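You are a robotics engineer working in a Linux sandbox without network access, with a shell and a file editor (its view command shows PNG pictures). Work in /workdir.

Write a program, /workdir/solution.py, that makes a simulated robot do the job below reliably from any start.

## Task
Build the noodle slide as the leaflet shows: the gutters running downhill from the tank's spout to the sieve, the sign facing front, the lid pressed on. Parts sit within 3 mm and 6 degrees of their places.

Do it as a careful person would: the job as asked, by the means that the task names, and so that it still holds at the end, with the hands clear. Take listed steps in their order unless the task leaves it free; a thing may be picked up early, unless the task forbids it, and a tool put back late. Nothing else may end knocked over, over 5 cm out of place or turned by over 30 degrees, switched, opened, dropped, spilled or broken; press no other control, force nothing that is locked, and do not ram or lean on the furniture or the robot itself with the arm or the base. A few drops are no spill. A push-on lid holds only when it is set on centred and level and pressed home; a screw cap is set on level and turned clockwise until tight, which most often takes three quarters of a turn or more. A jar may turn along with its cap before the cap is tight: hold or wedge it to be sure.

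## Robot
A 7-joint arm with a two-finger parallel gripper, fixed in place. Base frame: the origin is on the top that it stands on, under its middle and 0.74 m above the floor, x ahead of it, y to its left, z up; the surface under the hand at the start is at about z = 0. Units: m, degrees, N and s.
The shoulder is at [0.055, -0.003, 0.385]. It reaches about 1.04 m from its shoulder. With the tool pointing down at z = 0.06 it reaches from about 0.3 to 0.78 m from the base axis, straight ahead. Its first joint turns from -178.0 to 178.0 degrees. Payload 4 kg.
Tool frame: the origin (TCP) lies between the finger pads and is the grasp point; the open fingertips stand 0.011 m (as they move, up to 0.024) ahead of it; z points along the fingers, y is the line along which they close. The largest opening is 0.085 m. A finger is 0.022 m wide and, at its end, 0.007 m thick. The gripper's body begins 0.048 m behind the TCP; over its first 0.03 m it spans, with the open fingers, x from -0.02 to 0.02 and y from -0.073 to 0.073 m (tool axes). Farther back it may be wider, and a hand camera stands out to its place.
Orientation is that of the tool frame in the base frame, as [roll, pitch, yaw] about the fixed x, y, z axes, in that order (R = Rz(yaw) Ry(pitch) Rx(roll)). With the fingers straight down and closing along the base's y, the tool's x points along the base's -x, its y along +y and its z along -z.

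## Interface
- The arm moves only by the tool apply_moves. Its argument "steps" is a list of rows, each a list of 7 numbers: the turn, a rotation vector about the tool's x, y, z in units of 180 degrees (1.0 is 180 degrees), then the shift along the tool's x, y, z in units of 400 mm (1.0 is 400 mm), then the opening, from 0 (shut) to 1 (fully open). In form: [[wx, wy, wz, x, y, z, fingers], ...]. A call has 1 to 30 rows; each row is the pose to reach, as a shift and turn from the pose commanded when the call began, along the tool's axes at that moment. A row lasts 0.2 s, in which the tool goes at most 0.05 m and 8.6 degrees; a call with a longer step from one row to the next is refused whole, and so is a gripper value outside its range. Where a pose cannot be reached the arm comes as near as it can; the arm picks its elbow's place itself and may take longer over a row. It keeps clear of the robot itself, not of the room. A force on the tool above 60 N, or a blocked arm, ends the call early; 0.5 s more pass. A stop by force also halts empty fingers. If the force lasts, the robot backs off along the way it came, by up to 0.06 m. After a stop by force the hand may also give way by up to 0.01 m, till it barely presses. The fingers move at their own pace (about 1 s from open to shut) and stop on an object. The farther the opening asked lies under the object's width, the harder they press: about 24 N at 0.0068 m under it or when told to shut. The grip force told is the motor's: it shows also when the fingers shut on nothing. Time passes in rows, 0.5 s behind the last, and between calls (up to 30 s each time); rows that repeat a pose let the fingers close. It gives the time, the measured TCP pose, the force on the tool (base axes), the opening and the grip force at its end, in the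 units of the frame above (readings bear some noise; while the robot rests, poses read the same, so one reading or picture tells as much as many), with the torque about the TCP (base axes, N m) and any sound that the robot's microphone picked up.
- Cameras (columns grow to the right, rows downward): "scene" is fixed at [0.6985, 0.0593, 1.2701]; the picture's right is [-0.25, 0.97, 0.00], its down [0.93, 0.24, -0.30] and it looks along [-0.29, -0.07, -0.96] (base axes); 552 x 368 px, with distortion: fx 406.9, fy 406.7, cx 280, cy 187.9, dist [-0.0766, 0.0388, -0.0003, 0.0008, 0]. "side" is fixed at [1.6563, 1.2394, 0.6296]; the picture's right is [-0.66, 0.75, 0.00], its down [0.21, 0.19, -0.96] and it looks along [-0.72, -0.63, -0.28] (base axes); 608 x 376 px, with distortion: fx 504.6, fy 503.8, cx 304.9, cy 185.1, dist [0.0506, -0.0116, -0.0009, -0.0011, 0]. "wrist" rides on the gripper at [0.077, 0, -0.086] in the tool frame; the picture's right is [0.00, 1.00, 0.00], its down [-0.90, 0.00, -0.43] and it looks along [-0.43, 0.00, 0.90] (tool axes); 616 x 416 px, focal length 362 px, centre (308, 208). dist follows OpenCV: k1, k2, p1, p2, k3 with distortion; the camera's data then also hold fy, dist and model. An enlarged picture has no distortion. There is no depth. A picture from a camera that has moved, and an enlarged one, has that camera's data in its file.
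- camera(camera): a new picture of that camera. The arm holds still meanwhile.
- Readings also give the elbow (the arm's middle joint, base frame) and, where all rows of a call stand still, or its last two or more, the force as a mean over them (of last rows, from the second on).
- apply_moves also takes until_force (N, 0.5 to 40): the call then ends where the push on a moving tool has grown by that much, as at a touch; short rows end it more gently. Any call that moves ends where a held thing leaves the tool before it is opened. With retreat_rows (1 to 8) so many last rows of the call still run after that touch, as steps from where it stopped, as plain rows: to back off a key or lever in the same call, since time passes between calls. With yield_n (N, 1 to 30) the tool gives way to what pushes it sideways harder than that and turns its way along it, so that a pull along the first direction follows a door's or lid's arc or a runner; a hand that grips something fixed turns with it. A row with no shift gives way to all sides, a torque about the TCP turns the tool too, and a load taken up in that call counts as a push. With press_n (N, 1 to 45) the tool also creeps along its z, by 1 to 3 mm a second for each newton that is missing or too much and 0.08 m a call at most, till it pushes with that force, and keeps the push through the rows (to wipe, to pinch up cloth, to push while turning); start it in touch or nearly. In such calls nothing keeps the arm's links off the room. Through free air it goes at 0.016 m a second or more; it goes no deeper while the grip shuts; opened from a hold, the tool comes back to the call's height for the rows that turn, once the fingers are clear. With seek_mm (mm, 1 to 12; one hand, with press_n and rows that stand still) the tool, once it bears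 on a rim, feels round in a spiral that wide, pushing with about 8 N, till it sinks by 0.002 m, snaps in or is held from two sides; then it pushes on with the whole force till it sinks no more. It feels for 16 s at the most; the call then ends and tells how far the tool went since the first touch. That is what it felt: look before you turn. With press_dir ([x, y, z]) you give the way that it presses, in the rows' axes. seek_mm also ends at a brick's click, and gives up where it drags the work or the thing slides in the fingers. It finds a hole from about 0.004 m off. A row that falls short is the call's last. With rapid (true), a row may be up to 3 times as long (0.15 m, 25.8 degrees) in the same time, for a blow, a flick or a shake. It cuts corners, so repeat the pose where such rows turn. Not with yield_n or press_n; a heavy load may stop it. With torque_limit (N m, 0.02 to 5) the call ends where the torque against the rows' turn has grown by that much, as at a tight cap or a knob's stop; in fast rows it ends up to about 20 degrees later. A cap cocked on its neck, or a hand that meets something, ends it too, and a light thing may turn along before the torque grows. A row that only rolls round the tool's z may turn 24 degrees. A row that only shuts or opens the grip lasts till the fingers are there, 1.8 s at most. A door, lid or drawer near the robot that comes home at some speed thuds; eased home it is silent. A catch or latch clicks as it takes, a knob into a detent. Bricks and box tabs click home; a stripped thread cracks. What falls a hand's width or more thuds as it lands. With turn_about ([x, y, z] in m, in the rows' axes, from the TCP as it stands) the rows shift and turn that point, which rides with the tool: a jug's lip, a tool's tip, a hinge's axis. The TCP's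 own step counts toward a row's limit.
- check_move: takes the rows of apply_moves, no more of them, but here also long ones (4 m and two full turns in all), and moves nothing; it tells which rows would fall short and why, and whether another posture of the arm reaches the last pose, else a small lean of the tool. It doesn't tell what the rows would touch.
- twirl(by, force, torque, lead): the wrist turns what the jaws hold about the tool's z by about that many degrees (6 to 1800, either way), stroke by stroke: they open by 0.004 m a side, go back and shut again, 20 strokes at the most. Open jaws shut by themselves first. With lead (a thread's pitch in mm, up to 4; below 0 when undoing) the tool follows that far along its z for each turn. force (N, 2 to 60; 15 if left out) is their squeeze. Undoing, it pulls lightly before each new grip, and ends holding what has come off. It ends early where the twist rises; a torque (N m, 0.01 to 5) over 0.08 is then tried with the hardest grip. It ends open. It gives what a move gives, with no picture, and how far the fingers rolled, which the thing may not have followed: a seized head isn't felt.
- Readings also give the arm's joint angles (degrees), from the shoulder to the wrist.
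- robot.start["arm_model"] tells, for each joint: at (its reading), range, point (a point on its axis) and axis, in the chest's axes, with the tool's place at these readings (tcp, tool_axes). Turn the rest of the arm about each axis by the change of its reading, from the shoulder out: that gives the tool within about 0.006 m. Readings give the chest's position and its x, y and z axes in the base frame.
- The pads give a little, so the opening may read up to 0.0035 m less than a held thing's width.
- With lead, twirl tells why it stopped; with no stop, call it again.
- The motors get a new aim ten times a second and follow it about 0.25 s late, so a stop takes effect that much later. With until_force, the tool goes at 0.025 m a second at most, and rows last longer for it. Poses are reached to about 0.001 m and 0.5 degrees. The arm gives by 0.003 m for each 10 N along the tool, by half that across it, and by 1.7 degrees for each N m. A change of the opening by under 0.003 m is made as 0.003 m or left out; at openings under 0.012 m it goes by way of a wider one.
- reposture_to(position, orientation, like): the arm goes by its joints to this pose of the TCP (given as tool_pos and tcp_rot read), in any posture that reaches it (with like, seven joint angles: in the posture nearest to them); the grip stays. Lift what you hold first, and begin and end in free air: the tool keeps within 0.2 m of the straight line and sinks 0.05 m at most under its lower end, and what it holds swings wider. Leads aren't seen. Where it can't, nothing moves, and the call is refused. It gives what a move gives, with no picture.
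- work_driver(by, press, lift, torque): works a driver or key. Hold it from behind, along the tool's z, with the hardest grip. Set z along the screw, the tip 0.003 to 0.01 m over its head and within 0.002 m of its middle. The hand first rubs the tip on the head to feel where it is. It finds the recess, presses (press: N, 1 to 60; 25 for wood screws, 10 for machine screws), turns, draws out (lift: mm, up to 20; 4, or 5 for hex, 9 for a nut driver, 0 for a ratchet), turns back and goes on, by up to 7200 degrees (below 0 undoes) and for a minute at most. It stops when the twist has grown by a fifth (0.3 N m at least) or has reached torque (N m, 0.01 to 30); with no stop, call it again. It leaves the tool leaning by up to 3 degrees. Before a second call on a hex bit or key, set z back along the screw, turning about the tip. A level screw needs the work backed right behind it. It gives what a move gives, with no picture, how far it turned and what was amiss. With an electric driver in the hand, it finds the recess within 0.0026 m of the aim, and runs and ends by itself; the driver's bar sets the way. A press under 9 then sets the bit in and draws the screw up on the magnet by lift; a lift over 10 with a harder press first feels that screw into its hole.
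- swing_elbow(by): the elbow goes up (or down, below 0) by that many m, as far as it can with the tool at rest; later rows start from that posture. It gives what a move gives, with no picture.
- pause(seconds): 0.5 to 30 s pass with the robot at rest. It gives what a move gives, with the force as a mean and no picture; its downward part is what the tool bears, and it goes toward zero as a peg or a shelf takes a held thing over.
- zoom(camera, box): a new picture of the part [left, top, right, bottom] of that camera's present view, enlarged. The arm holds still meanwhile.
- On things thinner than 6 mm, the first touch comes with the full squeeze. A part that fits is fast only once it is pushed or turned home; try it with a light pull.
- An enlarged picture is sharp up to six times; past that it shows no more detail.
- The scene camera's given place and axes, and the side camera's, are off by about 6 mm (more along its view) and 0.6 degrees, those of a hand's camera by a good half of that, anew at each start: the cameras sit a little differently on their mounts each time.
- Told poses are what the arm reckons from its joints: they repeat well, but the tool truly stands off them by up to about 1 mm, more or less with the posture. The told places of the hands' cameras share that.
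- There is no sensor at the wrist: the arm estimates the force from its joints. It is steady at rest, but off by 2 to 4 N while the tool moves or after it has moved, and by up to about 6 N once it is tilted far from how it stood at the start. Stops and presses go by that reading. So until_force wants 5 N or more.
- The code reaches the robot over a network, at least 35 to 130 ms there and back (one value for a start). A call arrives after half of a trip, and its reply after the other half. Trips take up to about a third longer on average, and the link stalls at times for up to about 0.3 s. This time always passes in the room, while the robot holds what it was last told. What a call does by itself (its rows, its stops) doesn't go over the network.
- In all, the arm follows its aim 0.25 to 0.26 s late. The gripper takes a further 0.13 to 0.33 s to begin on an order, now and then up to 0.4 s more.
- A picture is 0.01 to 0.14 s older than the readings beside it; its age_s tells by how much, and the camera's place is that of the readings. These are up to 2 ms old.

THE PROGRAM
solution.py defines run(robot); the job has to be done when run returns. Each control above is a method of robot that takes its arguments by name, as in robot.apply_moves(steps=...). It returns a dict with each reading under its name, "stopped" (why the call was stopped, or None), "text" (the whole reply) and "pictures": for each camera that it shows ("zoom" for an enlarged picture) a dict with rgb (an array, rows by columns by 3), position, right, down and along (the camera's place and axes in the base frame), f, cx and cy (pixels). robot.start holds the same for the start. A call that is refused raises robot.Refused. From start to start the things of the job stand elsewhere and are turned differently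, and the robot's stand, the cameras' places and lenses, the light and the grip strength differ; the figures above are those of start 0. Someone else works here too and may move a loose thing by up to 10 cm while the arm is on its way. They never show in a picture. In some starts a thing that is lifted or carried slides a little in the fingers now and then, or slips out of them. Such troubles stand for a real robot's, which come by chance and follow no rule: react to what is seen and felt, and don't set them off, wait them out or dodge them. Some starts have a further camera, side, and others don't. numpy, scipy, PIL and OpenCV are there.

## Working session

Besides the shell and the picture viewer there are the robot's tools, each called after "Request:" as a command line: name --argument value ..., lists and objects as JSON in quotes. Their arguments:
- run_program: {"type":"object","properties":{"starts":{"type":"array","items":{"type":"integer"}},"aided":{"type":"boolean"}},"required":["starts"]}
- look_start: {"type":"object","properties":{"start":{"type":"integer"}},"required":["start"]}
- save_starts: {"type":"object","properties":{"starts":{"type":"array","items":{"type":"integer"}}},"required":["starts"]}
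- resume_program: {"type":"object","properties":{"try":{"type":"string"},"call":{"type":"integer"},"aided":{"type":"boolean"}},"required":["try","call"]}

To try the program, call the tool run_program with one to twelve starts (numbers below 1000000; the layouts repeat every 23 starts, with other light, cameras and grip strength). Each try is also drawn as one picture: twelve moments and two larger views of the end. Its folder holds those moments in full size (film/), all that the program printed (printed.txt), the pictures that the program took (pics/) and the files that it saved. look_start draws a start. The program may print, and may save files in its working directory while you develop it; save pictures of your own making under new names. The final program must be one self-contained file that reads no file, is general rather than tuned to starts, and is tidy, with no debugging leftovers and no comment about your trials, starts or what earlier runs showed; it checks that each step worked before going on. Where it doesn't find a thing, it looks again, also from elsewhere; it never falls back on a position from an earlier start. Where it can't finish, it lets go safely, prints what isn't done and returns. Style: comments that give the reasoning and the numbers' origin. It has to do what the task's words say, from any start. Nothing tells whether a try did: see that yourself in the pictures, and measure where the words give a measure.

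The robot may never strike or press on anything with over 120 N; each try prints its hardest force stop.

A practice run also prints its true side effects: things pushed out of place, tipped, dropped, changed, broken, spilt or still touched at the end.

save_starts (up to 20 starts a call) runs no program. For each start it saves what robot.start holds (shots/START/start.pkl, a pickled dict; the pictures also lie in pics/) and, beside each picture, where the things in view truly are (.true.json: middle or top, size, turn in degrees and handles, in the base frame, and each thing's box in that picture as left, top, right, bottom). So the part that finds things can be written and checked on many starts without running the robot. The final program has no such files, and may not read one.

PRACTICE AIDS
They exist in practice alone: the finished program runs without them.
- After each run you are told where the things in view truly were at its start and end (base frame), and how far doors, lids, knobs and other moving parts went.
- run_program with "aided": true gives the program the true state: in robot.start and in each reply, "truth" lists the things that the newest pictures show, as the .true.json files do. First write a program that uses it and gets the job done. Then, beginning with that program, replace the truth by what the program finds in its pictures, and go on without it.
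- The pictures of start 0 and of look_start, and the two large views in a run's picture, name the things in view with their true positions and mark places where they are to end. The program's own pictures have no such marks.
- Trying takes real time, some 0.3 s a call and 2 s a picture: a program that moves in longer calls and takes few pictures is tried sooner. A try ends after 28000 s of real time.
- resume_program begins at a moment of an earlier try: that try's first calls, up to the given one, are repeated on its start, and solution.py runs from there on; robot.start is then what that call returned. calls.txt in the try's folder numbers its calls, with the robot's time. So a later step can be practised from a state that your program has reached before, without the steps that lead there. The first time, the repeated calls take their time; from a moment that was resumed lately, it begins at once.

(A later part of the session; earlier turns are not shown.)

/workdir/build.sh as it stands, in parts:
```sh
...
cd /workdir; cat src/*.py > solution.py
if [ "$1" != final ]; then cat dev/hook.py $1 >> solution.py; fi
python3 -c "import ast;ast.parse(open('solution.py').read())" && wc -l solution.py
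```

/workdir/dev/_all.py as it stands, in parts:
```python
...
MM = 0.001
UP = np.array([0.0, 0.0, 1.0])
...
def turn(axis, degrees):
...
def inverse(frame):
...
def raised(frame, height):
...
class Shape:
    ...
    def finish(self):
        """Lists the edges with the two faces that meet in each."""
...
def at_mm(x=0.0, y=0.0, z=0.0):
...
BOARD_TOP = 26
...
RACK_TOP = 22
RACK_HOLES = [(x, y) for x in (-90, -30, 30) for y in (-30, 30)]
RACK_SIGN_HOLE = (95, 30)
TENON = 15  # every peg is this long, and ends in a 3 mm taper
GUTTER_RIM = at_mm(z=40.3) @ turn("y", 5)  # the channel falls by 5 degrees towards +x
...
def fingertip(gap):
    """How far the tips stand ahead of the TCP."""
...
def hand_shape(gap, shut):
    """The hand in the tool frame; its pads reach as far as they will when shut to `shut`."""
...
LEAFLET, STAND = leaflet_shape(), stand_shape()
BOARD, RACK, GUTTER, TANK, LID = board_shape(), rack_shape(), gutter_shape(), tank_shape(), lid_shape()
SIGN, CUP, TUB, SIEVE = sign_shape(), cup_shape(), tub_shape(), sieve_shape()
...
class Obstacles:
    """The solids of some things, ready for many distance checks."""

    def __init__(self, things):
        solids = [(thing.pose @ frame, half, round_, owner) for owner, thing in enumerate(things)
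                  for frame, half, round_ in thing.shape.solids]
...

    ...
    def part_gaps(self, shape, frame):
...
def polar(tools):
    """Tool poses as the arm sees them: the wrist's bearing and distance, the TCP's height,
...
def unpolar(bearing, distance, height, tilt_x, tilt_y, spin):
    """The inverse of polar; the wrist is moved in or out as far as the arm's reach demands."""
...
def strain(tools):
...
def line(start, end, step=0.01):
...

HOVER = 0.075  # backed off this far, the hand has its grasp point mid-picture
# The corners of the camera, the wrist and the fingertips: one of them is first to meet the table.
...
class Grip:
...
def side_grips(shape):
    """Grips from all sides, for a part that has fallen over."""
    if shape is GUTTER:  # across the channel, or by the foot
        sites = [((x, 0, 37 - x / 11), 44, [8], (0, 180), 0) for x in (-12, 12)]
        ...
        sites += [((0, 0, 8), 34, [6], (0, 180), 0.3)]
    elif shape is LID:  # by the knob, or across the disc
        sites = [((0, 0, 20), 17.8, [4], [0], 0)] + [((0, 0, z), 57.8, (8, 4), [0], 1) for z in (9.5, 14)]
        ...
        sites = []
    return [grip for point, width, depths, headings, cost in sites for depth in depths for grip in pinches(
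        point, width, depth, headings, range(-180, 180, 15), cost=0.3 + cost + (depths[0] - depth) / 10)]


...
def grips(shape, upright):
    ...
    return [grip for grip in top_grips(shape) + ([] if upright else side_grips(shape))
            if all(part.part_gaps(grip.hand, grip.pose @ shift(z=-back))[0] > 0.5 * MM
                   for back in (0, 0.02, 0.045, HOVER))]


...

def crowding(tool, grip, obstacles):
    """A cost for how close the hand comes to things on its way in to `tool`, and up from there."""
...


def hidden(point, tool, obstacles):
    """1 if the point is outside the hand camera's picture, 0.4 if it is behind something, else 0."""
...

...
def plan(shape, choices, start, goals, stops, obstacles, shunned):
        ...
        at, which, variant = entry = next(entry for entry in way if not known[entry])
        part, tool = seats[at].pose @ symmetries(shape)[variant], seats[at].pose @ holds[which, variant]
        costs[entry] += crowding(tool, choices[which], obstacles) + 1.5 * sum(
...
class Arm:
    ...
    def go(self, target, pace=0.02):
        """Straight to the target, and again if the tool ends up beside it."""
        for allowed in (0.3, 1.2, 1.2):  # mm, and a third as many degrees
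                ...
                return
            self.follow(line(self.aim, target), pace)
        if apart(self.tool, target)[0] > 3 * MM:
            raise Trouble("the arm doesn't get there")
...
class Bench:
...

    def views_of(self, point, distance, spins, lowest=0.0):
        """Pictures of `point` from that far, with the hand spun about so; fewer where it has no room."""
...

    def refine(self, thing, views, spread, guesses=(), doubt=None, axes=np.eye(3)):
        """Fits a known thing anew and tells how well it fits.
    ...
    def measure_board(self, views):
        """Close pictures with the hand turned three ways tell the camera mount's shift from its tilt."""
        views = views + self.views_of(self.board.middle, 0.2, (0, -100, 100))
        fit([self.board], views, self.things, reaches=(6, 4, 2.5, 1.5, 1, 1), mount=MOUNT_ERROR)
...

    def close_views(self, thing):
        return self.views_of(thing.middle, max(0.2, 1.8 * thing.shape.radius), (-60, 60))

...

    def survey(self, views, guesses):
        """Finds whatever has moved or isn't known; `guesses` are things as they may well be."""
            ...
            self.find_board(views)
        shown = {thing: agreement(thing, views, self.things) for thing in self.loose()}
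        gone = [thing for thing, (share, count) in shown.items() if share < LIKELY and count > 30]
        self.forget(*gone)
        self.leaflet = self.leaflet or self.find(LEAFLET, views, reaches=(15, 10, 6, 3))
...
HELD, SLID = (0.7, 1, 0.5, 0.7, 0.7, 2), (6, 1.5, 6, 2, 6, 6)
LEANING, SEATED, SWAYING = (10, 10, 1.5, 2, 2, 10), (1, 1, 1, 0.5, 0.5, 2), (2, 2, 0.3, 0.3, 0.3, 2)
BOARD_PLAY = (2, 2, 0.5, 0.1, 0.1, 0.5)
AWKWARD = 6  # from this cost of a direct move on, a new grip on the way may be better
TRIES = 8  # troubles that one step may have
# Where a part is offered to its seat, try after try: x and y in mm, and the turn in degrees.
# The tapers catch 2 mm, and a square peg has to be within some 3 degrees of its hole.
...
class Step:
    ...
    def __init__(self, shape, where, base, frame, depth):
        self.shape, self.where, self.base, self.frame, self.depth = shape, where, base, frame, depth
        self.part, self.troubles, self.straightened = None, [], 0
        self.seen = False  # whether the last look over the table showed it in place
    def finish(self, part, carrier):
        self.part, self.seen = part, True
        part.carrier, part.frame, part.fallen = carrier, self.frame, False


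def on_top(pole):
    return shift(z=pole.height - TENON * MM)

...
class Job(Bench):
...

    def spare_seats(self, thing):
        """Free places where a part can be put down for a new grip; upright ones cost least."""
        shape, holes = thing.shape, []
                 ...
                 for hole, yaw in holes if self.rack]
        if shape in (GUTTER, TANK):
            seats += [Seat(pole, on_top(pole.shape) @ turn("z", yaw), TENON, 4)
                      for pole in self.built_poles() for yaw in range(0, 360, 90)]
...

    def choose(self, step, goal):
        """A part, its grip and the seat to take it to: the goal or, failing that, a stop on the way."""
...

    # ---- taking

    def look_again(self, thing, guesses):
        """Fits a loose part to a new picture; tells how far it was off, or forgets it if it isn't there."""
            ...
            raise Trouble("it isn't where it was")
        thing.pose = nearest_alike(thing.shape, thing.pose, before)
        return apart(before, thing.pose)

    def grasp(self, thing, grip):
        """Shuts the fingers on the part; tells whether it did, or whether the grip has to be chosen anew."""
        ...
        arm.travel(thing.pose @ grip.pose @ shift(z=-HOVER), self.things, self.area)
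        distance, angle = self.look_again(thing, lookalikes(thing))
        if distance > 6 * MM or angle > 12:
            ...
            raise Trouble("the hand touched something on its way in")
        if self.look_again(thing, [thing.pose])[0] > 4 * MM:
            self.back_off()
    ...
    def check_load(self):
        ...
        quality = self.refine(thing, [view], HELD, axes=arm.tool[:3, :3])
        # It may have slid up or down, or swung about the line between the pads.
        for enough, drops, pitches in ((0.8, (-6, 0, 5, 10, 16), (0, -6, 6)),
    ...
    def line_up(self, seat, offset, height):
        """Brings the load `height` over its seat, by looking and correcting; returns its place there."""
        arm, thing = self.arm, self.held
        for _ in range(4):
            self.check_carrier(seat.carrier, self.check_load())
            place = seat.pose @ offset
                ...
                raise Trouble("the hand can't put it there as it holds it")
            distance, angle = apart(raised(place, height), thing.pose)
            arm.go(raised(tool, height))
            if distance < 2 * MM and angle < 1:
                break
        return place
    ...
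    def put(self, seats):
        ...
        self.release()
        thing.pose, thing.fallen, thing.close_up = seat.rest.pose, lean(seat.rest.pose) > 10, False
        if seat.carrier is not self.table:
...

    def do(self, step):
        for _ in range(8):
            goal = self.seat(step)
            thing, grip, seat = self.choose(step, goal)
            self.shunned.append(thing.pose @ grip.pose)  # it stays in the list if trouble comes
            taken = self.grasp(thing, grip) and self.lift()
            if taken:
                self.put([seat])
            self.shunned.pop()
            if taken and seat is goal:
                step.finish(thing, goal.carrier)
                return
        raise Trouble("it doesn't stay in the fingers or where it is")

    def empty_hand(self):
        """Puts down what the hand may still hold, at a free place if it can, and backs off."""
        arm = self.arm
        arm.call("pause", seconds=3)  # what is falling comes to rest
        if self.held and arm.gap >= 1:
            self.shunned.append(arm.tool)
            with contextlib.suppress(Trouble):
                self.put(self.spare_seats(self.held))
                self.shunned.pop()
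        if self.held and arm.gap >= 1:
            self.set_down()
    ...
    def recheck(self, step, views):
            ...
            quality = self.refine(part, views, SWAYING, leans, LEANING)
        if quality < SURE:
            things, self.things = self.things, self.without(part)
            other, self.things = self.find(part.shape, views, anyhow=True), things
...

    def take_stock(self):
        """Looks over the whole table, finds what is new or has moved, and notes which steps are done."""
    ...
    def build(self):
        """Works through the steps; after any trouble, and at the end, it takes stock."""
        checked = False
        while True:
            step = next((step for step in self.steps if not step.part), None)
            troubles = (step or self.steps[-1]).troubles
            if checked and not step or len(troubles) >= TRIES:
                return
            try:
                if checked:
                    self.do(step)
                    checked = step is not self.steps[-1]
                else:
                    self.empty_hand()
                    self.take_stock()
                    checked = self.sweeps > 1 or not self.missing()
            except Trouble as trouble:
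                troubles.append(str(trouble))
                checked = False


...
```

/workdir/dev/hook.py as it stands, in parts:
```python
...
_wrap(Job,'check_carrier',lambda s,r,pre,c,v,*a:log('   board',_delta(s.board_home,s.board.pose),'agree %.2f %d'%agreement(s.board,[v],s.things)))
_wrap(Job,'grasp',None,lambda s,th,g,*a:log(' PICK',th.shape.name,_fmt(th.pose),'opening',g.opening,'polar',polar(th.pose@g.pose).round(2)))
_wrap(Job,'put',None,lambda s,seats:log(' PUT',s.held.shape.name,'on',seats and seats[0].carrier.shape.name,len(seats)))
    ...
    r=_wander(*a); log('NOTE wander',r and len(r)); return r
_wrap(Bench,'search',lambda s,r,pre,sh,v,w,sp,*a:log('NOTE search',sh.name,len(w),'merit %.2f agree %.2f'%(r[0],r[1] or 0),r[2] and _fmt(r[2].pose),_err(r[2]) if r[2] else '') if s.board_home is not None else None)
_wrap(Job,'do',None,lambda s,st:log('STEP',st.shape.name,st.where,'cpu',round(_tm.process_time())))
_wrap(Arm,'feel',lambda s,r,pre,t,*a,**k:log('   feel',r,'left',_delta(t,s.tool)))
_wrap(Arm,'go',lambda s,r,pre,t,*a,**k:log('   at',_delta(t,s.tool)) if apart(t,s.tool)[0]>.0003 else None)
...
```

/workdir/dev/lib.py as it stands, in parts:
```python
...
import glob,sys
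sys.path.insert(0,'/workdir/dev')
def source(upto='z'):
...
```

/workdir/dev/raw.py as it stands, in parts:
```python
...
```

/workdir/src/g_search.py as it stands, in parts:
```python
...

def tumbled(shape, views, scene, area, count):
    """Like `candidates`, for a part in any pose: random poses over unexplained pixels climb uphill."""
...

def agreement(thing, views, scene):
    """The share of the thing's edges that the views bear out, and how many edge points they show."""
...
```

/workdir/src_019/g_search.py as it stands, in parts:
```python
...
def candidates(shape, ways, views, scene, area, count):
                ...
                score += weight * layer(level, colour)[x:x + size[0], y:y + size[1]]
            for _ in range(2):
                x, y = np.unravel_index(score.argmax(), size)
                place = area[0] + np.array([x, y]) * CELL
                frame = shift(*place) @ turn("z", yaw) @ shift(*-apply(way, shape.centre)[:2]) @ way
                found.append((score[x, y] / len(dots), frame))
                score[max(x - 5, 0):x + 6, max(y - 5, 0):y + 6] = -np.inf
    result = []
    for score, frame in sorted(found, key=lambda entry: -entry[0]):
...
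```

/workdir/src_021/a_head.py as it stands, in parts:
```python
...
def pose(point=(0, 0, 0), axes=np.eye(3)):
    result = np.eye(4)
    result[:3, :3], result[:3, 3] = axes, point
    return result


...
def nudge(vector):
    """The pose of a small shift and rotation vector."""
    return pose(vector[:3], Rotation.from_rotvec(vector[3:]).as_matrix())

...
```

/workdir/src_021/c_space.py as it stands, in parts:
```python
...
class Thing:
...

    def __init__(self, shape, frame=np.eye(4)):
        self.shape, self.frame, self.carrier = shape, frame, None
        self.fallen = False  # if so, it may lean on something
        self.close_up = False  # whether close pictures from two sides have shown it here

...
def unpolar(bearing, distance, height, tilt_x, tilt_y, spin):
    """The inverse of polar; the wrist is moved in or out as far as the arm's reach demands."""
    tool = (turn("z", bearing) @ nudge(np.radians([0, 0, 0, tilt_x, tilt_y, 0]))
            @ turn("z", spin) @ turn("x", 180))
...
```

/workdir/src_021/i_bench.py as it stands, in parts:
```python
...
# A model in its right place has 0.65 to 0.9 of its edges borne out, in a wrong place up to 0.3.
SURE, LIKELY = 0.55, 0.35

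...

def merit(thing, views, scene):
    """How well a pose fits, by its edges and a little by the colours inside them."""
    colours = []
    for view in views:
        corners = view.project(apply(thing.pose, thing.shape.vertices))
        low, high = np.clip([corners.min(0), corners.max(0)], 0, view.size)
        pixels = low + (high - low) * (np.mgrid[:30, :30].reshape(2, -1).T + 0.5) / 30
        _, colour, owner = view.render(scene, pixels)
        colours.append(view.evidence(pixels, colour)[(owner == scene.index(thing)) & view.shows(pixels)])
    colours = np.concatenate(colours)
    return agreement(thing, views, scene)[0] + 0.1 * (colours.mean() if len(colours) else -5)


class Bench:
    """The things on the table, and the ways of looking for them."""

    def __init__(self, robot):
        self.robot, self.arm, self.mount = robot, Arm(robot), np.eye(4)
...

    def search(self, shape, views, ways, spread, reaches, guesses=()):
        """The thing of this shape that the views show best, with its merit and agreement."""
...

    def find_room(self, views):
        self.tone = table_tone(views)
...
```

```bash
cd /workdir && export OMP_NUM_THREADS=1 OPENBLAS_NUM_THREADS=1 && cat > /tmp/e2.py <<'E'
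import sys; sys.path.insert(0,'/workdir/dev')
from ed import *
sub('src/a_head.py','''    result = np.eye(4)
    result[:3, :3], result[:3, 3] = axes, point
    return result
''','''    result = np.zeros((*np.shape(point)[:-1], 4, 4))
    result[..., :3, :3], result[..., :3, 3], result[..., 3, 3] = axes, point, 1
    return result
''')
sub('src/a_head.py','''    """The pose of a small shift and rotation vector."""
    return pose(vector[:3], Rotation.from_rotvec(vector[3:]).as_matrix())''','''    """The pose of a small shift and rotation vector; or the poses, for rows of them."""
    return pose(vector[..., :3], Rotation.from_rotvec(vector[..., 3:]).as_matrix())''')
sub('src/c_space.py','nudge(np.radians([0, 0, 0, tilt_x, tilt_y, 0]))','nudge(np.radians([0, 0, 0, tilt_x, tilt_y, 0]))')
cut('src/g_search.py','def tumbled(','def agreement','''def colour_scores(shape, frames, pictures):
    """How much of what is unexplained in these pictures the shape would explain in each pose."""
    directions, dots, colours, sizes = aspects(shape)
    middles, axes, total = frames[:, :3] @ [*shape.centre, 1], frames[:, :3, :3], np.zeros(len(frames))
    for view, depth, _, gains in pictures:
        near, eye = view.shows(view.project(middles), -200), view.camera[:3, 3]
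        side = (((middles - eye)[near, None] @ axes[near])[:, 0] @ directions.T).argmax(1)
        points = middles[near, None] + dots[side] @ axes[near].transpose(0, 2, 1)
        pixels = view.project(points)
        column, row = np.moveaxis(np.clip(pixels, 0, view.size - 1).astype(int) // 4, -1, 0)
        open_ = view.shows(pixels) & ((points - eye) @ view.camera[:3, 2] < depth[row, column])
        total[near] += sizes[side] * (gains[colours[side], row, column] * open_).mean(1)
    return total / min(len(pictures), 3)  # a sweep shows each place some three times


def tumbled(shape, views, scene, area, count):
    """Like `candidates`, for a part in any pose: random poses before unexplained pixels climb uphill."""
    def inside(points):
        return ((points > [*area[0], 0]) & (points < [*area[1], 0.36])).all(1)

    def scores(frames):
        return np.where(inside(frames[:, :3, 3]), colour_scores(shape, frames @ centred, pictures), -np.inf)

    pictures, spots = [(view, *unexplained(shape, view, scene)) for view in views], []
    random, centred = np.random.default_rng(0), shift(*-shape.centre)
    for view, depth, _, gains in pictures:
        row, column = np.nonzero((cv2.blur(gains.max(0), (3, 3)) > 1) & (depth > 0))
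        rays = np.c_[(np.c_[column, row] * 4 + 2 - view.centre) / view.focal, np.ones(len(row))]
        spots += [apply(view.camera, rays * (depth[row, column, None] - nearer))
                  for nearer in np.arange(0.01, 0.2, 0.02)]
    spots = np.concatenate(spots)
    if not inside(spots).any():
        return []
    middles = random.choice(spots[inside(spots)], 30000) + random.normal(0, shape.radius / 5, (30000, 3))
    frames = pose(middles, Rotation.random(len(middles), random_state=0).as_matrix())
    frames = frames[np.argsort(-scores(frames))[:300]]
    for step in np.geomspace(0.35, 0.06, 14):
        changes = nudge(random.normal(0, step, (11, 6)) * [0.04, 0.04, 0.04, 1, 1, 1])
        tries = frames[:, None] @ np.r_[[np.eye(4)], changes]
        frames = tries[range(len(frames)), scores(tries.reshape(-1, 4, 4)).reshape(len(frames), -1).argmax(1)]
    return distinct(shape, zip(scores(frames), frames @ centred), count)


''')
cut('src/i_bench.py','def merit(','class Bench','''def merit(thing, views, scene):
    """How well a pose fits: by its edges, the more of them the surer, and by the colours that it explains."""
    gain, behind = 0, [other for other in scene if other is not thing]
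    for view in views:
        corners = view.project(apply(thing.pose, thing.shape.vertices))
        low, high = np.clip([corners.min(0), corners.max(0)], 0, view.size)
        pixels = low + (high - low) * (np.mgrid[:30, :30].reshape(2, -1).T + 0.5) / 30
        (depth, colour, _), (rest, expected, _) = (view.render(some, pixels) for some in ([thing], behind))
        # A part fills about 1.3 times the square of its radius.
        size = 1.3 * (thing.shape.radius * view.focal / np.linalg.norm(thing.middle - view.camera[:3, 3])) ** 2
        gains = view.evidence(pixels, colour) - view.evidence(pixels, expected)
        gain += (gains * (depth < rest)).mean() * np.prod(high - low) / size
    share, count = agreement(thing, views, scene)
    return (share - 0.3) * np.sqrt(count / 400) + 0.1 * gain / min(len(views), 3)


''')
cut('src/i_bench.py','    def search(self','    def find_room','''    def search(self, shape, views, scene, guesses=(), anyhow=False, reaches=(6, 4, 2.5)):
        """The thing of this shape that the views show best: as it is laid out or, if asked, lying anyhow."""
        ways, guesses = [np.eye(4), *lying_ways(shape)], [(1, guess) for guess in guesses]
        count = 5 if shape in PARTS else 15  # the parts beside the rack or the leaflet blur their outline
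        laid_out = candidates(shape, resting(shape, ways if shape is SIGN else ways[:1]), views, scene, self.area, count)
        finds = [(*find, False) for find in laid_out + guesses]
        if anyhow:
            lying = candidates(shape, resting(shape, ways, (0, BOARD_TOP)), views, scene, self.area, count)
            finds += [(*find, True) for find in lying + tumbled(shape, views, scene, self.area, count) + guesses]
        spots = [RACK_SIGN_HOLE] if shape is SIGN else RACK_HOLES if shape.turns == 4 else []
        holes = [self.rack.pose @ at_mm(*spot, RACK_TOP - TENON) for spot in spots if self.rack]
        options, known = [], Obstacles(scene)
        for score, frame, fallen in finds:
            thing = Thing(shape, frame, fallen)
            fit([thing], views, scene + [thing], *((ANYHOW, (12, 9, 6, 4, 3, 2)) if fallen else (RESTING, reaches)))
            for hole in holes:
                if apart(hole, thing.pose)[0] < 0.017 and lean(thing.pose) < 5:
                    thing.pose = nearest_alike(shape, hole, thing.pose)
                    fit([thing], views, scene + [thing], RESTING, reaches)
            if shape not in PARTS or known.overlap(thing) < 0.3:  # else its edges are another thing's
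                # Free to tilt, a model fits anything a little better.
                options.append((merit(thing, views, scene + [thing]) + 0.1 * score * (shape is LEAFLET)
                                - 0.05 * fallen, thing))
        return max(options, key=lambda option: option[0], default=(0, None))[1]

    def find(self, shape, views, guesses=(), anyhow=False, **options):
        """Adds the thing of this shape if the views show one. A fallen one gets a closer look anyway."""
        thing = self.search(shape, views, self.things, guesses, anyhow, **options)
        least = UNLIKELY if anyhow else LIKELY if shape in PARTS else 0
        if thing and agreement(thing, views, self.things + [thing])[0] > least:
            self.things.append(thing)
            return thing
        return None

''')
sub('src/i_bench.py','SURE, LIKELY = 0.55, 0.35','SURE, LIKELY, UNLIKELY = 0.55, 0.35, 0.2')
cut('src/c_space.py','    def __init__(self, shape, frame=np.eye(4)):','        self.close_up','''    def __init__(self, shape, frame=np.eye(4), fallen=False):
        self.shape, self.frame, self.carrier = shape, frame, None
        self.fallen = fallen  # if so, it may lean on something
''')
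E
python /tmp/e2.py && cat > dev/t_hunt.py <<'E'
from rep import *
import re,_all
def bench_of(r,W):
    b=Job.__new__(Job); b.things=W; b.area=r.final['area']; b.rack=next((t for t in W if t.shape is RACK),None); return b
def cases(run):
    """(shape, sweep calls, close calls, truth, scene) after each drop"""
    r=Run(run); L=open(r.dir+'/log.txt').read().split('\n'); out=[]
    for i,l in enumerate(L):
        m=re.match(r'NOTE FORCED DROP (.*) \[',l)
        if not m: continue
        i=next(k for k in range(i,len(L)) if L[k].startswith(' STOCK')); j=next(k for k in range(i,len(L)) if L[k].startswith('NOTE stock done'))
        cams=[int(x.split()[0][1:]) for x in L[i:j] if x.endswith('camera ')]
        last=[int(x.split()[0][1:]) for x in L[:j] if x.startswith('  #')][-1]
        st=pickle.load(open(f'{r.dir}/stock{last}.pkl','rb')); sh=SH[m.group(1)]
        W=r.things(r.view(cams[0]).state['before'])
        known=[t.pose for t in W if t.shape is sh]
        new=[p for n,p in st['things'] if n==sh.name and all(apart(p,q)[0]>.01 for q in known)]
        out.append((r,sh,cams[:6],cams[6:8],new,W))
    return out
def test(r,sh,sw,cl,new,W,close=False):
    views=[r.view(c) for c in sw+(cl if close else [])]; t0=time.time(); res=[]
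    def spy(t,v,s):
        m=merit(t,v,s); res.append((m-.05*t.fallen,*agreement(t,v,s),t)); return m
    _all.merit=spy; bench_of(r,W).search(sh,views,W,(),True); _all.merit=merit
    res.sort(key=lambda x:-x[0])
    def d(t,p): return apart(p@shift(*sh.centre),nearest_alike(sh,t.pose,p)@shift(*sh.centre))
    def err(t):
        if not new: return f'{t.middle.round(3)} lean {lean(t.pose):.0f}'
        e=min(d(t,p) for p in new); return f'{e[0]*1e3:.0f}mm/{e[1]:.0f}'
    res=res[:1]+[x for x in res if d(x[3],res[0][3].pose)[0]>.006 or d(x[3],res[0][3].pose)[1]>25][:1]
    print(r.dir[-7:],sw[0],sh.name,f'{time.time()-t0:.0f}s',' | '.join(f'm{m:.2f} a{a:.2f} n{n} f{t.fallen:d} {err(t)}' for m,a,n,t in res),flush=True)
if __name__=='__main__':
    for run in sys.argv[2:]:
        for c in cases(run): test(*c,close=sys.argv[1]=='c')
E
(python dev/t_hunt.py s 021_start9 021_start8 > /tmp/h1 2>&1 &  python dev/t_hunt.py s 021_start7 021_start10 > /tmp/h2 2>&1; wait); cat /tmp/h1 /tmp/h2
```

```text
_start9 110 cup 6s m1.38 a0.68 n582 f0 1mm/0 | m1.35 a0.66 n408 f1 10mm/174
_start9 338 3-ring pole 6s m0.93 a0.83 n528 f1 1mm/3 | m0.25 a0.38 n568 f1 23mm/19
_start9 428 4-ring pole 8s m0.43 a0.65 n412 f0 1mm/1 | m-0.08 a0.26 n442 f1 86mm/17
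_start9 518 5-ring pole 8s m0.63 a0.71 n697 f1 0mm/3 | m0.60 a0.70 n665 f1 2mm/42
_start9 666 gutter 9s m0.83 a0.74 n771 f1 [0.354 0.052 0.099] lean 61 | m0.59 a0.60 n811 f1 [0.354 0.052 0.098] lean 51
_start8 55 cup 6s m1.50 a0.69 n784 f1 10mm/178 | m1.39 a0.68 n609 f1 1mm/2
_start8 360 2-ring pole 6s m0.69 a0.75 n305 f1 2mm/8 | m0.65 a0.69 n315 f1 2mm/35
_start8 508 3-ring pole 7s m1.16 a0.76 n836 f1 1mm/1 | m0.23 a0.36 n816 f1 40mm/19
_start8 601 4-ring pole 8s m0.47 a0.67 n422 f0 1mm/3 | m0.13 a0.46 n269 f1 73mm/14
_start8 703 6-ring pole 4s 
_start7 142 tub 7s m1.42 a0.70 n1780 f1 1mm/0 | m1.23 a0.67 n1255 f1 1mm/180
_start7 206 sieve 6s m2.00 a0.72 n965 f0 0mm/0 | m1.65 a0.64 n654 f1 22mm/179
_start7 281 1-ring pole 6s m0.66 a0.81 n195 f1 1mm/4 | m0.21 a0.40 n173 f1 11mm/51
_start7 384 2-ring pole 6s m0.67 a0.82 n259 f1 1mm/1 | m0.09 a0.35 n265 f1 42mm/89
_start7 609 gutter 10s m0.78 a0.72 n648 f1 2mm/1 | m0.65 a0.63 n677 f1 3mm/180
_start7 749 gutter 8s m1.09 a0.83 n576 f1 6mm/180 | m0.79 a0.63 n595 f1 6mm/5
start10 57 cup 8s m1.73 a0.65 n964 f1 10mm/178 | m1.66 a0.65 n783 f1 1mm/2
start10 234 tub 6s m1.30 a0.73 n1512 f1 1mm/0 | m1.08 a0.69 n1051 f1 0mm/180
start10 396 3-ring pole 8s m1.07 a0.79 n768 f1 1mm/0 | m1.00 a0.73 n781 f1 1mm/38
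start10 515 5-ring pole 11s m0.67 a0.68 n853 f1 1mm/0 | m0.58 a0.62 n840 f1 1mm/40
start10 748 gutter 10s m0.79 a0.75 n598 f1 1mm/1 | m0.71 a0.69 n566 f1 1mm/179
```

```bash
cd /workdir && for s in 8 10; do awk '/FORCED DROP cup/,/ PUT /' runs/021_start$s/log.txt | grep -v "^  #" | grep -v "^   at" | cut -c1-170 | grep -i "cup" | head -12; echo; done; awk '/#749 /,/NOTE stock done/' runs/021_start7/log.txt | grep -i "gutter" | cut -c1-170 | head
```

```text
NOTE FORCED DROP cup [ 0.34 -0.01  0.1 ]
NOTE search cup 1 merit -0.30 agree 0.10 [290.1 32.1 26.0 | -0.0 0.1 93.5]  TRUE-err [-48.9  41.1  -0. ] yaw 0.0 tilt 0
NOTE search cup 6 merit 0.90 agree 0.69 [340.6 -8.8 84.9 | 176.5 16.6 -6.8]  TRUE-err [-0.2 -1.1 11. ] yaw 0.0 tilt 0
   find cup [340.6 -8.8 84.9 | 176.5 16.6 -6.8]
   refine cup q=0.62 [-0.6 0.4 0.7 | 1.5 -1.7 0.5]  TRUE-err [-0.  -0.1 11.6] yaw 0.0 tilt 0
STEP cup in its ring cpu 32
 PICK cup [340.0 -8.5 85.6 | 177.8 17.5 -4.0] opening 67 polar [ -9.8    0.56   0.07   8.33  61.24 -10.26]
   refine cup q=0.47 [6.9 -2.0 2.9 | 2.4 1.1 11.5]  TRUE-err [ 6.5 -1.3 14.5] yaw 0.0 tilt 0
 PICK cup [346.9 -10.4 88.5 | -178.5 -17.5 5.2] opening 67 polar [-17.6    0.55   0.07  16.66  60.69 -17.18]
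   refine cup q=0.50 [-5.2 0.8 -1.4 | -0.0 -1.8 -0.4]  TRUE-err [ 2.1 -0.5 13.1] yaw 0.0 tilt 0
   refine cup q=0.46 [-2.2 1.1 -0.8 | -0.4 -1.4 4.1]  TRUE-err [ 0.5  0.4 12.3] yaw 0.0 tilt 0
   refine cup q=0.44 [-0.2 0.1 0.1 | 0.2 -0.1 0.1]  TRUE-err [ 0.3  0.5 11.9] yaw 0.0 tilt 0

NOTE FORCED DROP cup [0.41 0.07 0.1 ]
NOTE search cup 1 merit -0.34 agree 0.09 [325.8 28.0 25.9 | 0.0 0.0 94.8]  TRUE-err [-84.2 -41.   -0.1] yaw 0.0 tilt 0
NOTE search cup 6 merit 0.77 agree 0.60 [409.8 68.2 87.2 | -176.9 4.0 3.3]  TRUE-err [-1.1  0.5 13.3] yaw 0.0 tilt 0
   find cup [409.8 68.2 87.2 | -176.9 4.0 3.3]
   refine cup q=0.59 [0.1 0.9 -1.2 | -2.6 -0.9 5.3]  TRUE-err [-0.7  0.2 12. ] yaw 0.0 tilt 0
STEP cup in its ring cpu 32
 PICK cup [409.8 69.1 86.0 | -179.6 -4.2 2.1] opening 67 polar [ 33.4    0.58   0.08 -28.82  53.02  30.08]
   refine cup q=0.41 [0.2 0.7 0.0 | -1.1 -0.8 3.2]  TRUE-err [-0.2  0.4 12.1] yaw 0.0 tilt 0
   refine cup q=0.42 [-0.4 -0.6 -0.4 | 0.8 -0.6 -1.7]  TRUE-err [-0.4  0.2 11.7] yaw 0.0 tilt 0
   refine cup q=0.41 [-0.1 0.1 0.1 | -0.3 0.1 -0.1]  TRUE-err [-0.6 -0.3 11.7] yaw 0.0 tilt 0
   refine cup q=0.55 [0.2 0.3 -6.1 | 0.2 -0.1 -1.3]  TRUE-err [-0.4  0.   5.6] yaw 0.0 tilt 0
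   refine cup q=0.55 [0.0 0.0 -0.0 | 0.0 0.0 -0.1]  TRUE-err [-0.3  0.1  5.6] yaw 0.0 tilt 0

NOTE search gutter 1 merit 0.97 agree 0.59 [311.8 -400.4 -0.0 | -0.0 -0.0 -97.3]  TRUE-err [ 0.9  0.6 -0.2] yaw 178.7 tilt 0
   find gutter [311.8 -400.4 -0.0 | -0.0 -0.0 -97.3]
NOTE search gutter 1 merit 0.95 agree 0.62 [362.3 -487.2 -0.0 | 0.0 -0.0 99.6]  TRUE-err [-0.5 -0.1 -2.2] yaw 2.6 tilt 9
   find gutter [362.3 -487.2 -0.0 | 0.0 -0.0 99.6]
   refine gutter q=0.85 [-0.2 1.8 0.6 | -0.2 0.1 -178.4]  TRUE-err [0.5 0.4 0.4] yaw 0.2 tilt 0
   refine gutter q=0.63 [0.7 3.3 3.3 | -0.1 0.7 177.3]  TRUE-err [-0.1  5.3  1.1] yaw 179.9 tilt 9
   refine gutter q=0.85 [-0.3 0.2 0.5 | 0.1 0.1 0.1]  TRUE-err [-0.5  0.4  0.1] yaw -0.2 tilt 0
   refine gutter q=0.82 [-0.0 -0.0 0.3 | 0.1 0.1 -0.1]  TRUE-err [-0.2  0.7  0. ] yaw -0.4 tilt 0
```

```bash
cd /workdir && export OMP_NUM_THREADS=1 && python - <<'E'
import sys; sys.path.insert(0,'dev')
from t_hunt import *
ims=[]
for run in ('021_start8','021_start10'):
    r,sh,sw,cl,new,W=cases(run)[0]
    for c in cl:
        v=r.view(c); p=v.project(apply(new[0],sh.centre)).astype(int)
        im=v.rgb[max(p[1]-90,0):p[1]+90,max(p[0]-90,0):p[0]+90,::-1]; ims.append(cv2.resize(im,(300,300)))
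montage(ims,'view/a.png',4,1)
E
```

```text
(no output)
```

```bash
cd /workdir && export OMP_NUM_THREADS=1 OPENBLAS_NUM_THREADS=1 && cat > /tmp/e3.py <<'E'
import sys; sys.path.insert(0,'/workdir/dev')
from ed import *
# ---- obstacles with prices
sub('src/c_space.py','''    """The solids of some things, ready for many distance checks."""

    def __init__(self, things):
''','''    """The solids of some things, ready for many distance checks. Movable ones may be in a plan's way, at a price."""

    def __init__(self, things, movable=()):
        self.things, self.prices = things, np.array([10 if thing in movable else np.inf for thing in things])
''')
cut('src/d_grips.py','def crowding(','def hidden','''def room(tool, grip, obstacles):
    """How close the hand comes to each thing on its way in to `tool`, and up from there."""
    gaps, back = 0.02, tool @ shift(z=-HOVER)
    for frame in (tool, tool @ shift(z=-0.02), tool @ shift(z=-0.045), back, raised(tool, 0.03),
                  raised(tool, 0.08), raised(back, 0.08)):
        gaps = np.minimum(gaps, obstacles.gaps(frame, grip.hand))
        if np.isinf(obstacles.prices[gaps < TOUCH]).any():
            break
    return gaps


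def crowding(tool, grip, obstacles):
    gaps = room(tool, grip, obstacles)
    return np.where(gaps < TOUCH, obstacles.prices, 3 * (1 - gaps / 0.02) ** 3).sum()


def overhead(shape, frame, obstacles):
    """For each thing, whether a part would run into it on its way up from `frame`."""
    at_rest, *lifted = (obstacles.part_gaps(shape, raised(frame, height)) for height in np.arange(5) * 0.02)
    return np.min(lifted, 0) < np.minimum(at_rest, 0) - 3 * MM


''')
sub('src/d_grips.py','HOVER = 0.075','TOUCH = 0.5 * MM  # a smaller gap counts as a touch\nHOVER = 0.075')
sub('src/d_grips.py','[0] > 0.5 * MM\n','[0] > TOUCH\n')
sub('src/d_grips.py','''        part, tool = seats[at].pose @ symmetries''','''        if not known[at].any():
            costs[at] += obstacles.prices[overhead(shape, seats[at].pose, obstacles)].sum()
            least[at] = costs[at].min(1)
        part, tool = seats[at].pose @ symmetries''')
cut('src/d_grips.py','    if shape is GUTTER:  # across the channel, or by the foot','    elif shape is LID:  # by the knob','''    walls = []
    if shape is GUTTER:  # across the channel, or by the foot
        sites = [((x, 0, 37 - x / 11), 44, [8], (0, 180), abs(x) / 40 - 0.3) for x in (-66, -40, -12, 12, 40, 66)]
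        sites += [((0, y, z), 34, (8, 2), (90, 270), 0.3) for y in (-10, 0, 10) for z in (3, 6)]
        sites += [((0, 0, 8), 34, [6], (0, 180), 0.3)]
        # With no room on both sides, it is pinched by one wall; a side wall leans out by 13 degrees there.
        frames = [GUTTER_RIM @ at_mm(x) @ turn("z", side) @ turn("x", -13) @ at_mm(y=20)
                  for x in (-40, 0, 40) for side in (0, 180)] + [GUTTER_RIM @ at_mm(-81, 0, -5) @ turn("z", 90)]
        walls = [Grip(frame @ grip.pose, grip.width, grip.opening, grip.cost) for frame in frames for grip in pinches(
            (0, 0, 0), 5.3, 4, (0, 180), range(-60, 61, 15), margins=(5, 3), cost=3)]
''')
sub('src/d_grips.py','''    return [grip for point, width, depths, headings, cost in sites for depth in depths for grip in pinches(
        point, width, depth, headings, range(-180, 180, 15), cost=0.3 + cost + (depths[0] - depth) / 10)]''','''    return walls + [grip for point, width, depths, headings, cost in sites for depth in depths for grip in pinches(
        point, width, depth, headings, range(-180, 180, 15), cost=0.3 + cost + (depths[0] - depth) / 10)]''')
# ---- guarded short moves
sub('src/h_arm.py','''        """Straight to the target, and again if the tool ends up beside it."""''','''        """Gently and straight to the target, and again if the tool ends up beside it."""''')
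sub('src/h_arm.py','''            self.follow(line(self.aim, target), pace)
        if apart''','''            if self.feel(target, 15, pace):
                raise Trouble("the hand or its load touched something")
        if apart''')
# ---- bench
sub('src/i_bench.py','SURE, LIKELY, UNLIKELY = 0.55, 0.35, 0.2','GOOD, SURE, FAIR, LIKELY, UNLIKELY = 0.65, 0.55, 0.45, 0.35, 0.2')
cut('src/i_bench.py','    def views_of(','    def refine(','''    def close_views(self, thing, spins=(-60, 60)):
        """Close pictures of a thing, past what may hide it, with the hand spun about so; fewer where it has no room."""
        distance = max(0.2, 1.8 * thing.shape.radius * (thing is not self.board))
        tools = np.array([pose(thing.middle) @ turn("z", heading) @ turn("x", 180) @ turn("y", pitch)
                          @ shift(*-apply(self.camera_in_tool, (distance + more) * UP))
                          for more in (0, 0.07, 0.14, 0.21) for heading in range(0, 360, 15)
                          for pitch in (0, -15, 15, -30, 30)])
        obstacles, others, views = Obstacles(self.things), Obstacles(self.without(thing)), []
        tools = [tool for tool in tools[np.isfinite(strain(tools))]
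                 if obstacles.gaps(tool, self.arm.hand).min() > 0.025]
        balls = thing.shape.balls
        points = apply(thing.pose, balls[::len(balls) // 4 + 1, :3]) if thing.shape in PARTS else []
        costs = [strain(tool) + 8 * np.linalg.norm(tool[:3, 3] - thing.middle)
                 + 2 * sum(hidden(point, tool, others) for point in points) for tool in tools]
        for spin in spins if tools else []:
            tool = tools[np.argmin(costs + np.abs(polar(np.array(tools))[:, 5] - spin) / 30)]
            self.arm.travel(tool, self.things, self.area)
            views.append(self.look())
        return views

''')
sub('src/i_bench.py','views + self.views_of(self.board.middle, 0.2, (0, -100, 100))','views + self.close_views(self.board, (0, -100, 100))')
cut('src/i_bench.py','    def close_views(self, thing):\n        return self.views_of','    def survey','''    def refit(self, thing, views):
        """Fits a loose part that may have been knocked aside or propped up; tells how well it fits."""
        before, spread = thing.pose, ANYHOW if thing.fallen else RESTING
        quality = self.refine(thing, views, spread)
        if quality < GOOD:
            quality = self.refine(thing, views, spread, lookalikes(thing), ANYHOW)
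            thing.fallen |= lean(inverse(before) @ thing.pose) > 4
        return quality

    def confirm(self, thing, views):
        """Checks a new find from close by. If those pictures don't bear it out, they join a new search."""
        for spins, least in (((-60, 60), SURE), ((0, 120), FAIR), ((-120, 30), LIKELY)):
            close = self.close_views(thing, spins)
            views, thing.close_up = views + close, True
            self.refine(thing, views, ANYHOW if thing.fallen else RESTING, lookalikes(thing))
            for other in self.loose():
                if other is not thing and Obstacles([other]).part_gaps(thing.shape, thing.pose)[0] < 0.02:
                    self.refit(other, views)
            share, count = agreement(thing, close, self.things)
            if share > least and count > 100:
                return
            self.forget(thing)
            thing = least > LIKELY and self.find(thing.shape, views, [thing.pose], anyhow=True)
            if not thing:
                return

''')
sub('src/i_bench.py','''        shown = {thing: agreement(thing, views, self.things) for thing in self.loose()}
        gone = [thing for thing, (share, count) in shown.items() if share < LIKELY and count > 30]
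''','''        shown = [thing for thing in self.loose() if agreement(thing, views, self.things)[1] > 50]
        gone = [thing for thing in shown if self.refit(thing, views) < FAIR]
''')
# ---- job
J='src/j_job.py'
sub(J,'''AWKWARD = 6  # from this cost of a direct move on, a new grip on the way may be better
''','''AWKWARD = 6  # from this cost of a direct move on, a new grip on the way may be better
CRAMPED = 20  # and from this cost on, it may be better to set something else aside
''')
sub(J,'self.part, self.troubles, self.straightened = None, [], 0','self.part, self.troubles, self.moves, self.straightened = None, [], 0, 0')
sub(J,'''        part.carrier, part.frame, part.fallen = carrier, self.frame, False
''','''        part.carrier, part.frame, part.fallen = carrier, self.frame, False

    def undo(self):
        self.part.frame, self.part.carrier, self.part = self.part.pose, None, None
''')
sub(J,'''    def spare_seats(self, thing):
        """Free places where a part can be put down for a new grip; upright ones cost least."""''','''    def spare_seats(self, thing, on_poles=False):
        """Free places where a part can be put down, to be taken anew; upright ones cost least."""''')
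sub(J,'        if shape in (GUTTER, TANK):\n            seats +=','        if on_poles and shape in (GUTTER, TANK):\n            seats +=')
cut(J,'    def choose(self','    # ---- taking','''    def way(self, thing, goals, detour, movable=()):
        """The plan for a part, with or without new grips on the way."""
        upright = not (detour or movable or thing.fallen or lean(thing.pose) > 10)
        return plan(thing.shape, grips(thing.shape, upright), thing.pose, goals,
                    self.spare_seats(thing, True) if detour else [], Obstacles(self.without(thing), movable),
                    self.shunned)

    def dig_out(self, thing, movable, goal=None):
        """The first move towards bringing a part to the goal, or else to any spare seat: that part's own,
        or that of the topmost movable thing in its way. A thing that has been tried leaves `movable`."""
        movable.remove(thing)
        others = Obstacles(self.without(thing))
        while way := self.way(thing, [goal] if goal else self.spare_seats(thing), bool(goal), movable + [None]):
            _, grip, seat, variant = way
            blockers = [other for other in self.things if other.carrier is thing]
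            for frame, other in itertools.product((thing.pose, seat.pose @ variant), others.things):
                alone = Obstacles([other])
                if room(frame @ grip.pose, grip, alone)[0] < TOUCH or overhead(thing.shape, frame, alone)[0]:
                    blockers.append(other)
            if not blockers:
                return thing, grip, seat
            top = max(blockers, key=lambda other: other.middle[2])
            if top not in movable:
                break
            if move := self.dig_out(top, movable):
                return move
        return None

    def choose(self, step, goal):
        """A part, its grip and the seat to take it to: the goal or, failing that, a spare seat."""
        done = [earlier.part for earlier in self.steps[:self.steps.index(step)]]
        # What has fallen comes first: it may be in the way, and the slide grows over it.
        for fallen in (True, False):
            group = [thing for thing in self.loose(None if fallen else step.shape) if thing.fallen == fallen]
            move = None
            for detour, enough in ((False, AWKWARD), (True, CRAMPED)):
                options = [(*way, thing) for thing in group
                           if thing.shape is step.shape and (way := self.way(thing, [goal], detour))]
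                if options:
                    cost, grip, seat, _, thing = min(options, key=lambda option: option[0])
                    move = thing, grip, seat
                    if cost < enough:
                        return move
            for thing in group:
                # Earlier steps are undone only to get at a fallen part, and the pressed lid never is.
                movable = [other for other in self.parts() if (fallen or other not in done)
                           and not (other.shape is LID and other.carrier)]
                if dug := self.dig_out(thing, movable, None if fallen else goal):
                    return dug
            if move:
                return move
        raise Trouble("there is no way to take hold of it" if group else "it isn't to be found")

''')
cut(J,'    def look_again(','    def grasp(','''    def look_again(self, thing, guesses, least):
        """Fits a loose part to a new picture; tells how far it was off, or forgets it if it isn't there."""
        before, steady = thing.pose, not thing.fallen and lean(thing.pose) < 10
        if self.refine(thing, [self.look()], RESTING if steady else LEANING, guesses) < least:
            self.forget(thing)
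            raise Trouble("it isn't where it was")
        thing.pose = nearest_alike(thing.shape, thing.pose, before)
        return apart(before, thing.pose)

''')
sub(J,'self.look_again(thing, lookalikes(thing))','self.look_again(thing, lookalikes(thing), LIKELY if thing.close_up else SURE)')
sub(J,'self.look_again(thing, [thing.pose])[0]','self.look_again(thing, [thing.pose], LIKELY)[0]')
cut(J,'        # It may have slid up or down, or swung','        thing.pose = nearest_alike(thing.shape, thing.pose, before)\n        arm.load','''        # It may have slid up or down, or swung about the line between the pads; by how much, its colours hint.
        pads = arm.tool @ at_mm(z=fingertip(min(arm.gap, 85)) - 7)
        for enough, drops, pitches in ((0.8, (-6, 0, 5, 10, 16), (0, -6, 6)), (GOOD, range(-14, 45, 7), (0, -15, 15))):
            if quality < enough:
                guesses = [raised(pads @ turn("y", pitch) @ inverse(pads) @ before, -drop * MM)
                           for drop in drops for pitch in pitches]
                if enough == GOOD:
                    slid = pads @ SLIDES @ inverse(pads) @ before
                    picture = view, *unexplained(thing.shape, view, self.without(thing))
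                    guesses += list(slid[np.argsort(-colour_scores(thing.shape, slid, [picture]))[:12]])
                quality = self.refine(thing, [view], HELD, guesses, SLID, arm.tool[:3, :3])
        if quality < FAIR:
            raise Trouble("it isn't in the fingers as it was")
''')
sub(J,'LEANING, SEATED, SWAYING =','''SLIDES = np.array([turn("y", pitch) @ at_mm(x, 0, z)  # all the ways in which it can move between them
                   for pitch in range(-102, 103, 6) for x in range(-24, 25, 6) for z in range(-18, 43, 6)])
LEANING, SEATED, SWAYING =''')
sub(J,'''            distance, angle = apart(raised(place, height), thing.pose)
''','''            distance, angle = apart(raised(place, height), thing.pose)
            if angle > 25:  # there may be no room to turn it back here
                raise Trouble("it has swung round in the fingers")
''')
sub(J,'''        arm, thing = self.arm, self.held
        others = Obstacles(self.without(thing))
        way = plan(thing.shape, [self.grip_to_let_go()], None''','''        arm, thing, self.grip = self.arm, self.held, self.grip_to_let_go()
        others = Obstacles(self.without(thing))
        way = plan(thing.shape, [self.grip], None''')
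sub(J,'thing.pose, thing.fallen, thing.close_up = seat.rest.pose, lean(seat.rest.pose) > 10, False','thing.pose, thing.fallen, thing.close_up = seat.rest.pose, False, False')
cut(J,'    def do(self, step):','    def empty_hand','''    def do(self, step):
        """Makes one move towards getting this step done."""
        step.moves += 1
        if step.moves % 10 == 0:
            raise Trouble("it doesn't stay in the fingers or where it is")
        goal = self.seat(step)
        thing, grip, seat = self.choose(step, goal)
        for other in self.steps:
            if other.part is thing:
                other.undo()
        self.shunned.append(thing.pose @ grip.pose)  # it stays in the list if trouble comes
        if self.grasp(thing, grip) and self.lift():
            self.put([seat])
            if seat is goal:
                step.finish(thing, goal.carrier)
        self.shunned.pop()

''')
sub(J,'''        if self.held and arm.gap >= 1:
            self.shunned.append(arm.tool)
            with contextlib.suppress(Trouble):
                self.put(self.spare_seats(self.held))
                self.shunned.pop()
''','''        for _ in range(2):
            if self.held and arm.gap >= 1:
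                self.shunned.append(arm.tool)
                with contextlib.suppress(Trouble):
                    self.put(self.spare_seats(self.held))
                    self.shunned.pop()
''')
cut(J,'        if quality < SURE:\n            things, self.things','    def take_stock','''        if quality < SURE and (other := self.search(part.shape, views, self.without(part), anyhow=True)):
            if not is_at(other, seat):
                views = views + self.close_views(other)
            quality = self.refine(part, views, SWAYING, lookalikes(other), ANYHOW)
        step.seen = quality > LIKELY and is_at(part, seat)
        if step.seen or quality < SURE:
            part.frame = step.frame
        elif part.carrier.shape.turns == 4 and is_at(part, seat, 35, 12) and step.straightened < 2:
            self.straighten(step)
            raise Trouble(f"the {step.shape.name} {step.where} sat askew")
        else:
            step.undo()
            part.fallen = part.close_up = True

''')
cut(J,'        checked = False\n        while True:','            except Trouble as trouble:','''        checked = False
        while True:
            step = next((step for step in self.steps if not step.part), None)
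            troubles = (step or self.steps[-1]).troubles
            if checked and not step or len(troubles) >= TRIES:
                return
            try:
                if checked:
                    self.do(step)
                    checked = not all(step.part for step in self.steps)
                else:
                    self.empty_hand()
                    for _ in range(3):  # each time from elsewhere
                        self.take_stock()
                        if not self.missing():
                            break
                    checked = True
''')
# ---- harness
H='dev/hook.py'
cut(H,"_wrap(Bench,'search'","_wrap(Job,'do'",'''_wrap(Bench,'search',lambda s,r,pre,sh,v,sc,*a,**k:log('NOTE search',sh.name,len(v),*(['merit %.2f agree %.2f %d'%(merit(r,v,sc+[r]),*agreement(r,v,sc+[r])),r.fallen,r.middle.round(3),'lean %.0f'%lean(r.pose),_err(r)] if r else [None])) if s.board_home is not None else None)
_wrap(Job,'dig_out',lambda s,r,pre,th,*a:log('NOTE dig',th.shape.name,th.middle.round(3),'->',r and r[0].shape.name))
''')
sub(H,"_wrap(Arm,'feel',lambda s,r,pre,t,*a,**k:log('   feel',r,'left',_delta(t,s.tool)))","_wrap(Arm,'feel',lambda s,r,pre,t,f,*a,**k:log('   feel',r,'left',_delta(t,s.tool)) if f!=15 or r else None)")
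sub(H,"'opening',g.opening,","'width',g.width,'opening',g.opening,")
E
python /tmp/e3.py && ./build.sh && cat > dev/t_dig.py <<'E'
from rep import *
import _all
def job_from(run,n):
    r=Run(run); st=pickle.load(open(f'{r.dir}/stock{n}.pkl','rb')); j=Job.__new__(Job); j.steps=leaflet_steps(); j.shunned=[]
    R=r.things(dict(things=[])); T=[Thing(SH[nm],p.copy(),f) if nm in SH else R[nm=='wall'] for (nm,p),f in zip(st['things'],st['fallen'])]
    j.things=T; j.area=r.final['area']; j.table=R[0]; j.board=[t for t in T if t.shape is BOARD][0]; j.rack=[t for t in T if t.shape is RACK][0]; j.board_home=j.board.pose
    for s,i in zip(j.steps,st['parts']):
        if i is not None: s.finish(T[i],j.seat(s).carrier)
    return j
def play(j,moves=8):
    for _ in range(moves):
        step=next((s for s in j.steps if not s.part),None)
        if not step: return
        t0=time.time(); goal=j.seat(step)
        try: th,g,seat=j.choose(step,goal)
        except Trouble as e: print('  NONE',e,f'{time.time()-t0:.0f}s'); return
        for o in j.steps:
            if o.part is th: o.undo()
        a=th.pose@g.pose; c,_,seat,var=plan(th.shape,[g],None,[seat],[],Obstacles(j.without(th)),[]); b=seat.pose@var@g.pose
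        r1=route(unpolar(0,.38,.45,0,0,0),a@shift(z=-HOVER),g.hand,None,Obstacles(j.things),j.area,0)
        r2=route(raised(a,.03),raised(b,.043),hand_shape(round(g.width),round(g.width)),Thing(th.shape,inverse(g.pose)),Obstacles(j.without(th)),j.area,0)
        print(f'  step {j.steps.index(step)}: {th.shape.name} {th.middle.round(2)} f{th.fallen:d} -> {seat.carrier.shape.name}/{lean(seat.pose):.0f} {seat.pose[:3,3].round(2)} w{g.width:.0f} {180-lean(a):.0f}>{180-lean(b):.0f} c{c:.1f}',bool(r1),bool(r2),f'{time.time()-t0:.0f}s',flush=True)
        th.pose=seat.rest.pose; th.fallen=False
        if seat is goal: step.finish(th,goal.carrier)
if __name__=='__main__':
    j=job_from(sys.argv[1],sys.argv[2]); play(j,int(sys.argv[3]))
E
(python dev/t_dig.py 021_start10 772 7 > /tmp/h1 2>&1 & python dev/t_dig.py 021_start7 782 5 > /tmp/h2 2>&1; wait); cat /tmp/h1 /tmp/h2
```

```text
2196 solution.py
  NONE it isn't to be found 7s
  step 12: gutter [ 0.31 -0.4   0.02] f0 -> 3-ring pole/0 [ 0.37 -0.2   0.15] w44 0>0 c0.2 True True 5s
  step 13: gutter [ 0.42 -0.49  0.02] f0 -> 4-ring pole/0 [ 0.41 -0.1   0.19] w44 0>0 c0.2 True True 3s
  step 14: gutter [ 0.36 -0.48  0.03] f0 -> 5-ring pole/0 [0.39 0.04 0.23] w44 8>8 c0.6 True True 2s
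  step 15: tank [ 0.3  -0.56  0.04] f0 -> 6-ring pole/0 [0.37 0.15 0.27] w56 0>0 c0.3 True True 1s
  step 16: sign [0.14 0.46 0.09] f0 -> board/0 [0.32 0.04 0.01] w40 4>4 c6.0 True True 2s
```

```bash
cd /workdir && export OMP_NUM_THREADS=1 OPENBLAS_NUM_THREADS=1 && cat > /tmp/d1.py <<'E'
import sys; sys.path.insert(0,'/workdir/dev')
from t_dig import *
j=job_from('021_start10',772)
print([(t.shape.name,t.fallen,t.middle.round(3),round(lean(t.pose))) for t in j.loose()])
w=Job.way
def spy(s,th,goals,det,mov=()):
    t0=time.time(); r=w(s,th,goals,det,mov); print('way',th.shape.name,len(goals),det,len(mov),r and (round(r[0],1),r[1].width,r[2].carrier.shape.name),f'{time.time()-t0:.1f}s'); return r
Job.way=spy
th=[t for t in j.loose() if t.fallen][0]; O=Obstacles(j.without(th))
print('over',[t.shape.name for t,o in zip(O.things,overhead(th.shape,th.pose,O)) if o], [(t.shape.name,round(g*1e3,1)) for t,g in zip(O.things,O.part_gaps(th.shape,th.pose)) if g<.02])
play(j,1)
E
python /tmp/d1.py; python dev/raw.py a 021_start10 754 757 766 772
```

```text
[('tank', False, array([ 0.396, -0.581,  0.04 ]), 0), ('sign', False, array([0.14 , 0.455, 0.094]), 0), ('lid', False, array([0.528, 0.394, 0.014]), 0), ('gutter', True, array([ 0.208, -0.131,  0.046]), 82)]
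over [] [('board', np.float64(-0.6)), ('5-ring pole', np.float64(1.8))]
way gutter 1 False 0 None 1.8s
way gutter 1 True 0 None 3.4s
way gutter 240 False 18 None 1.6s
  NONE it isn't to be found 7s
```

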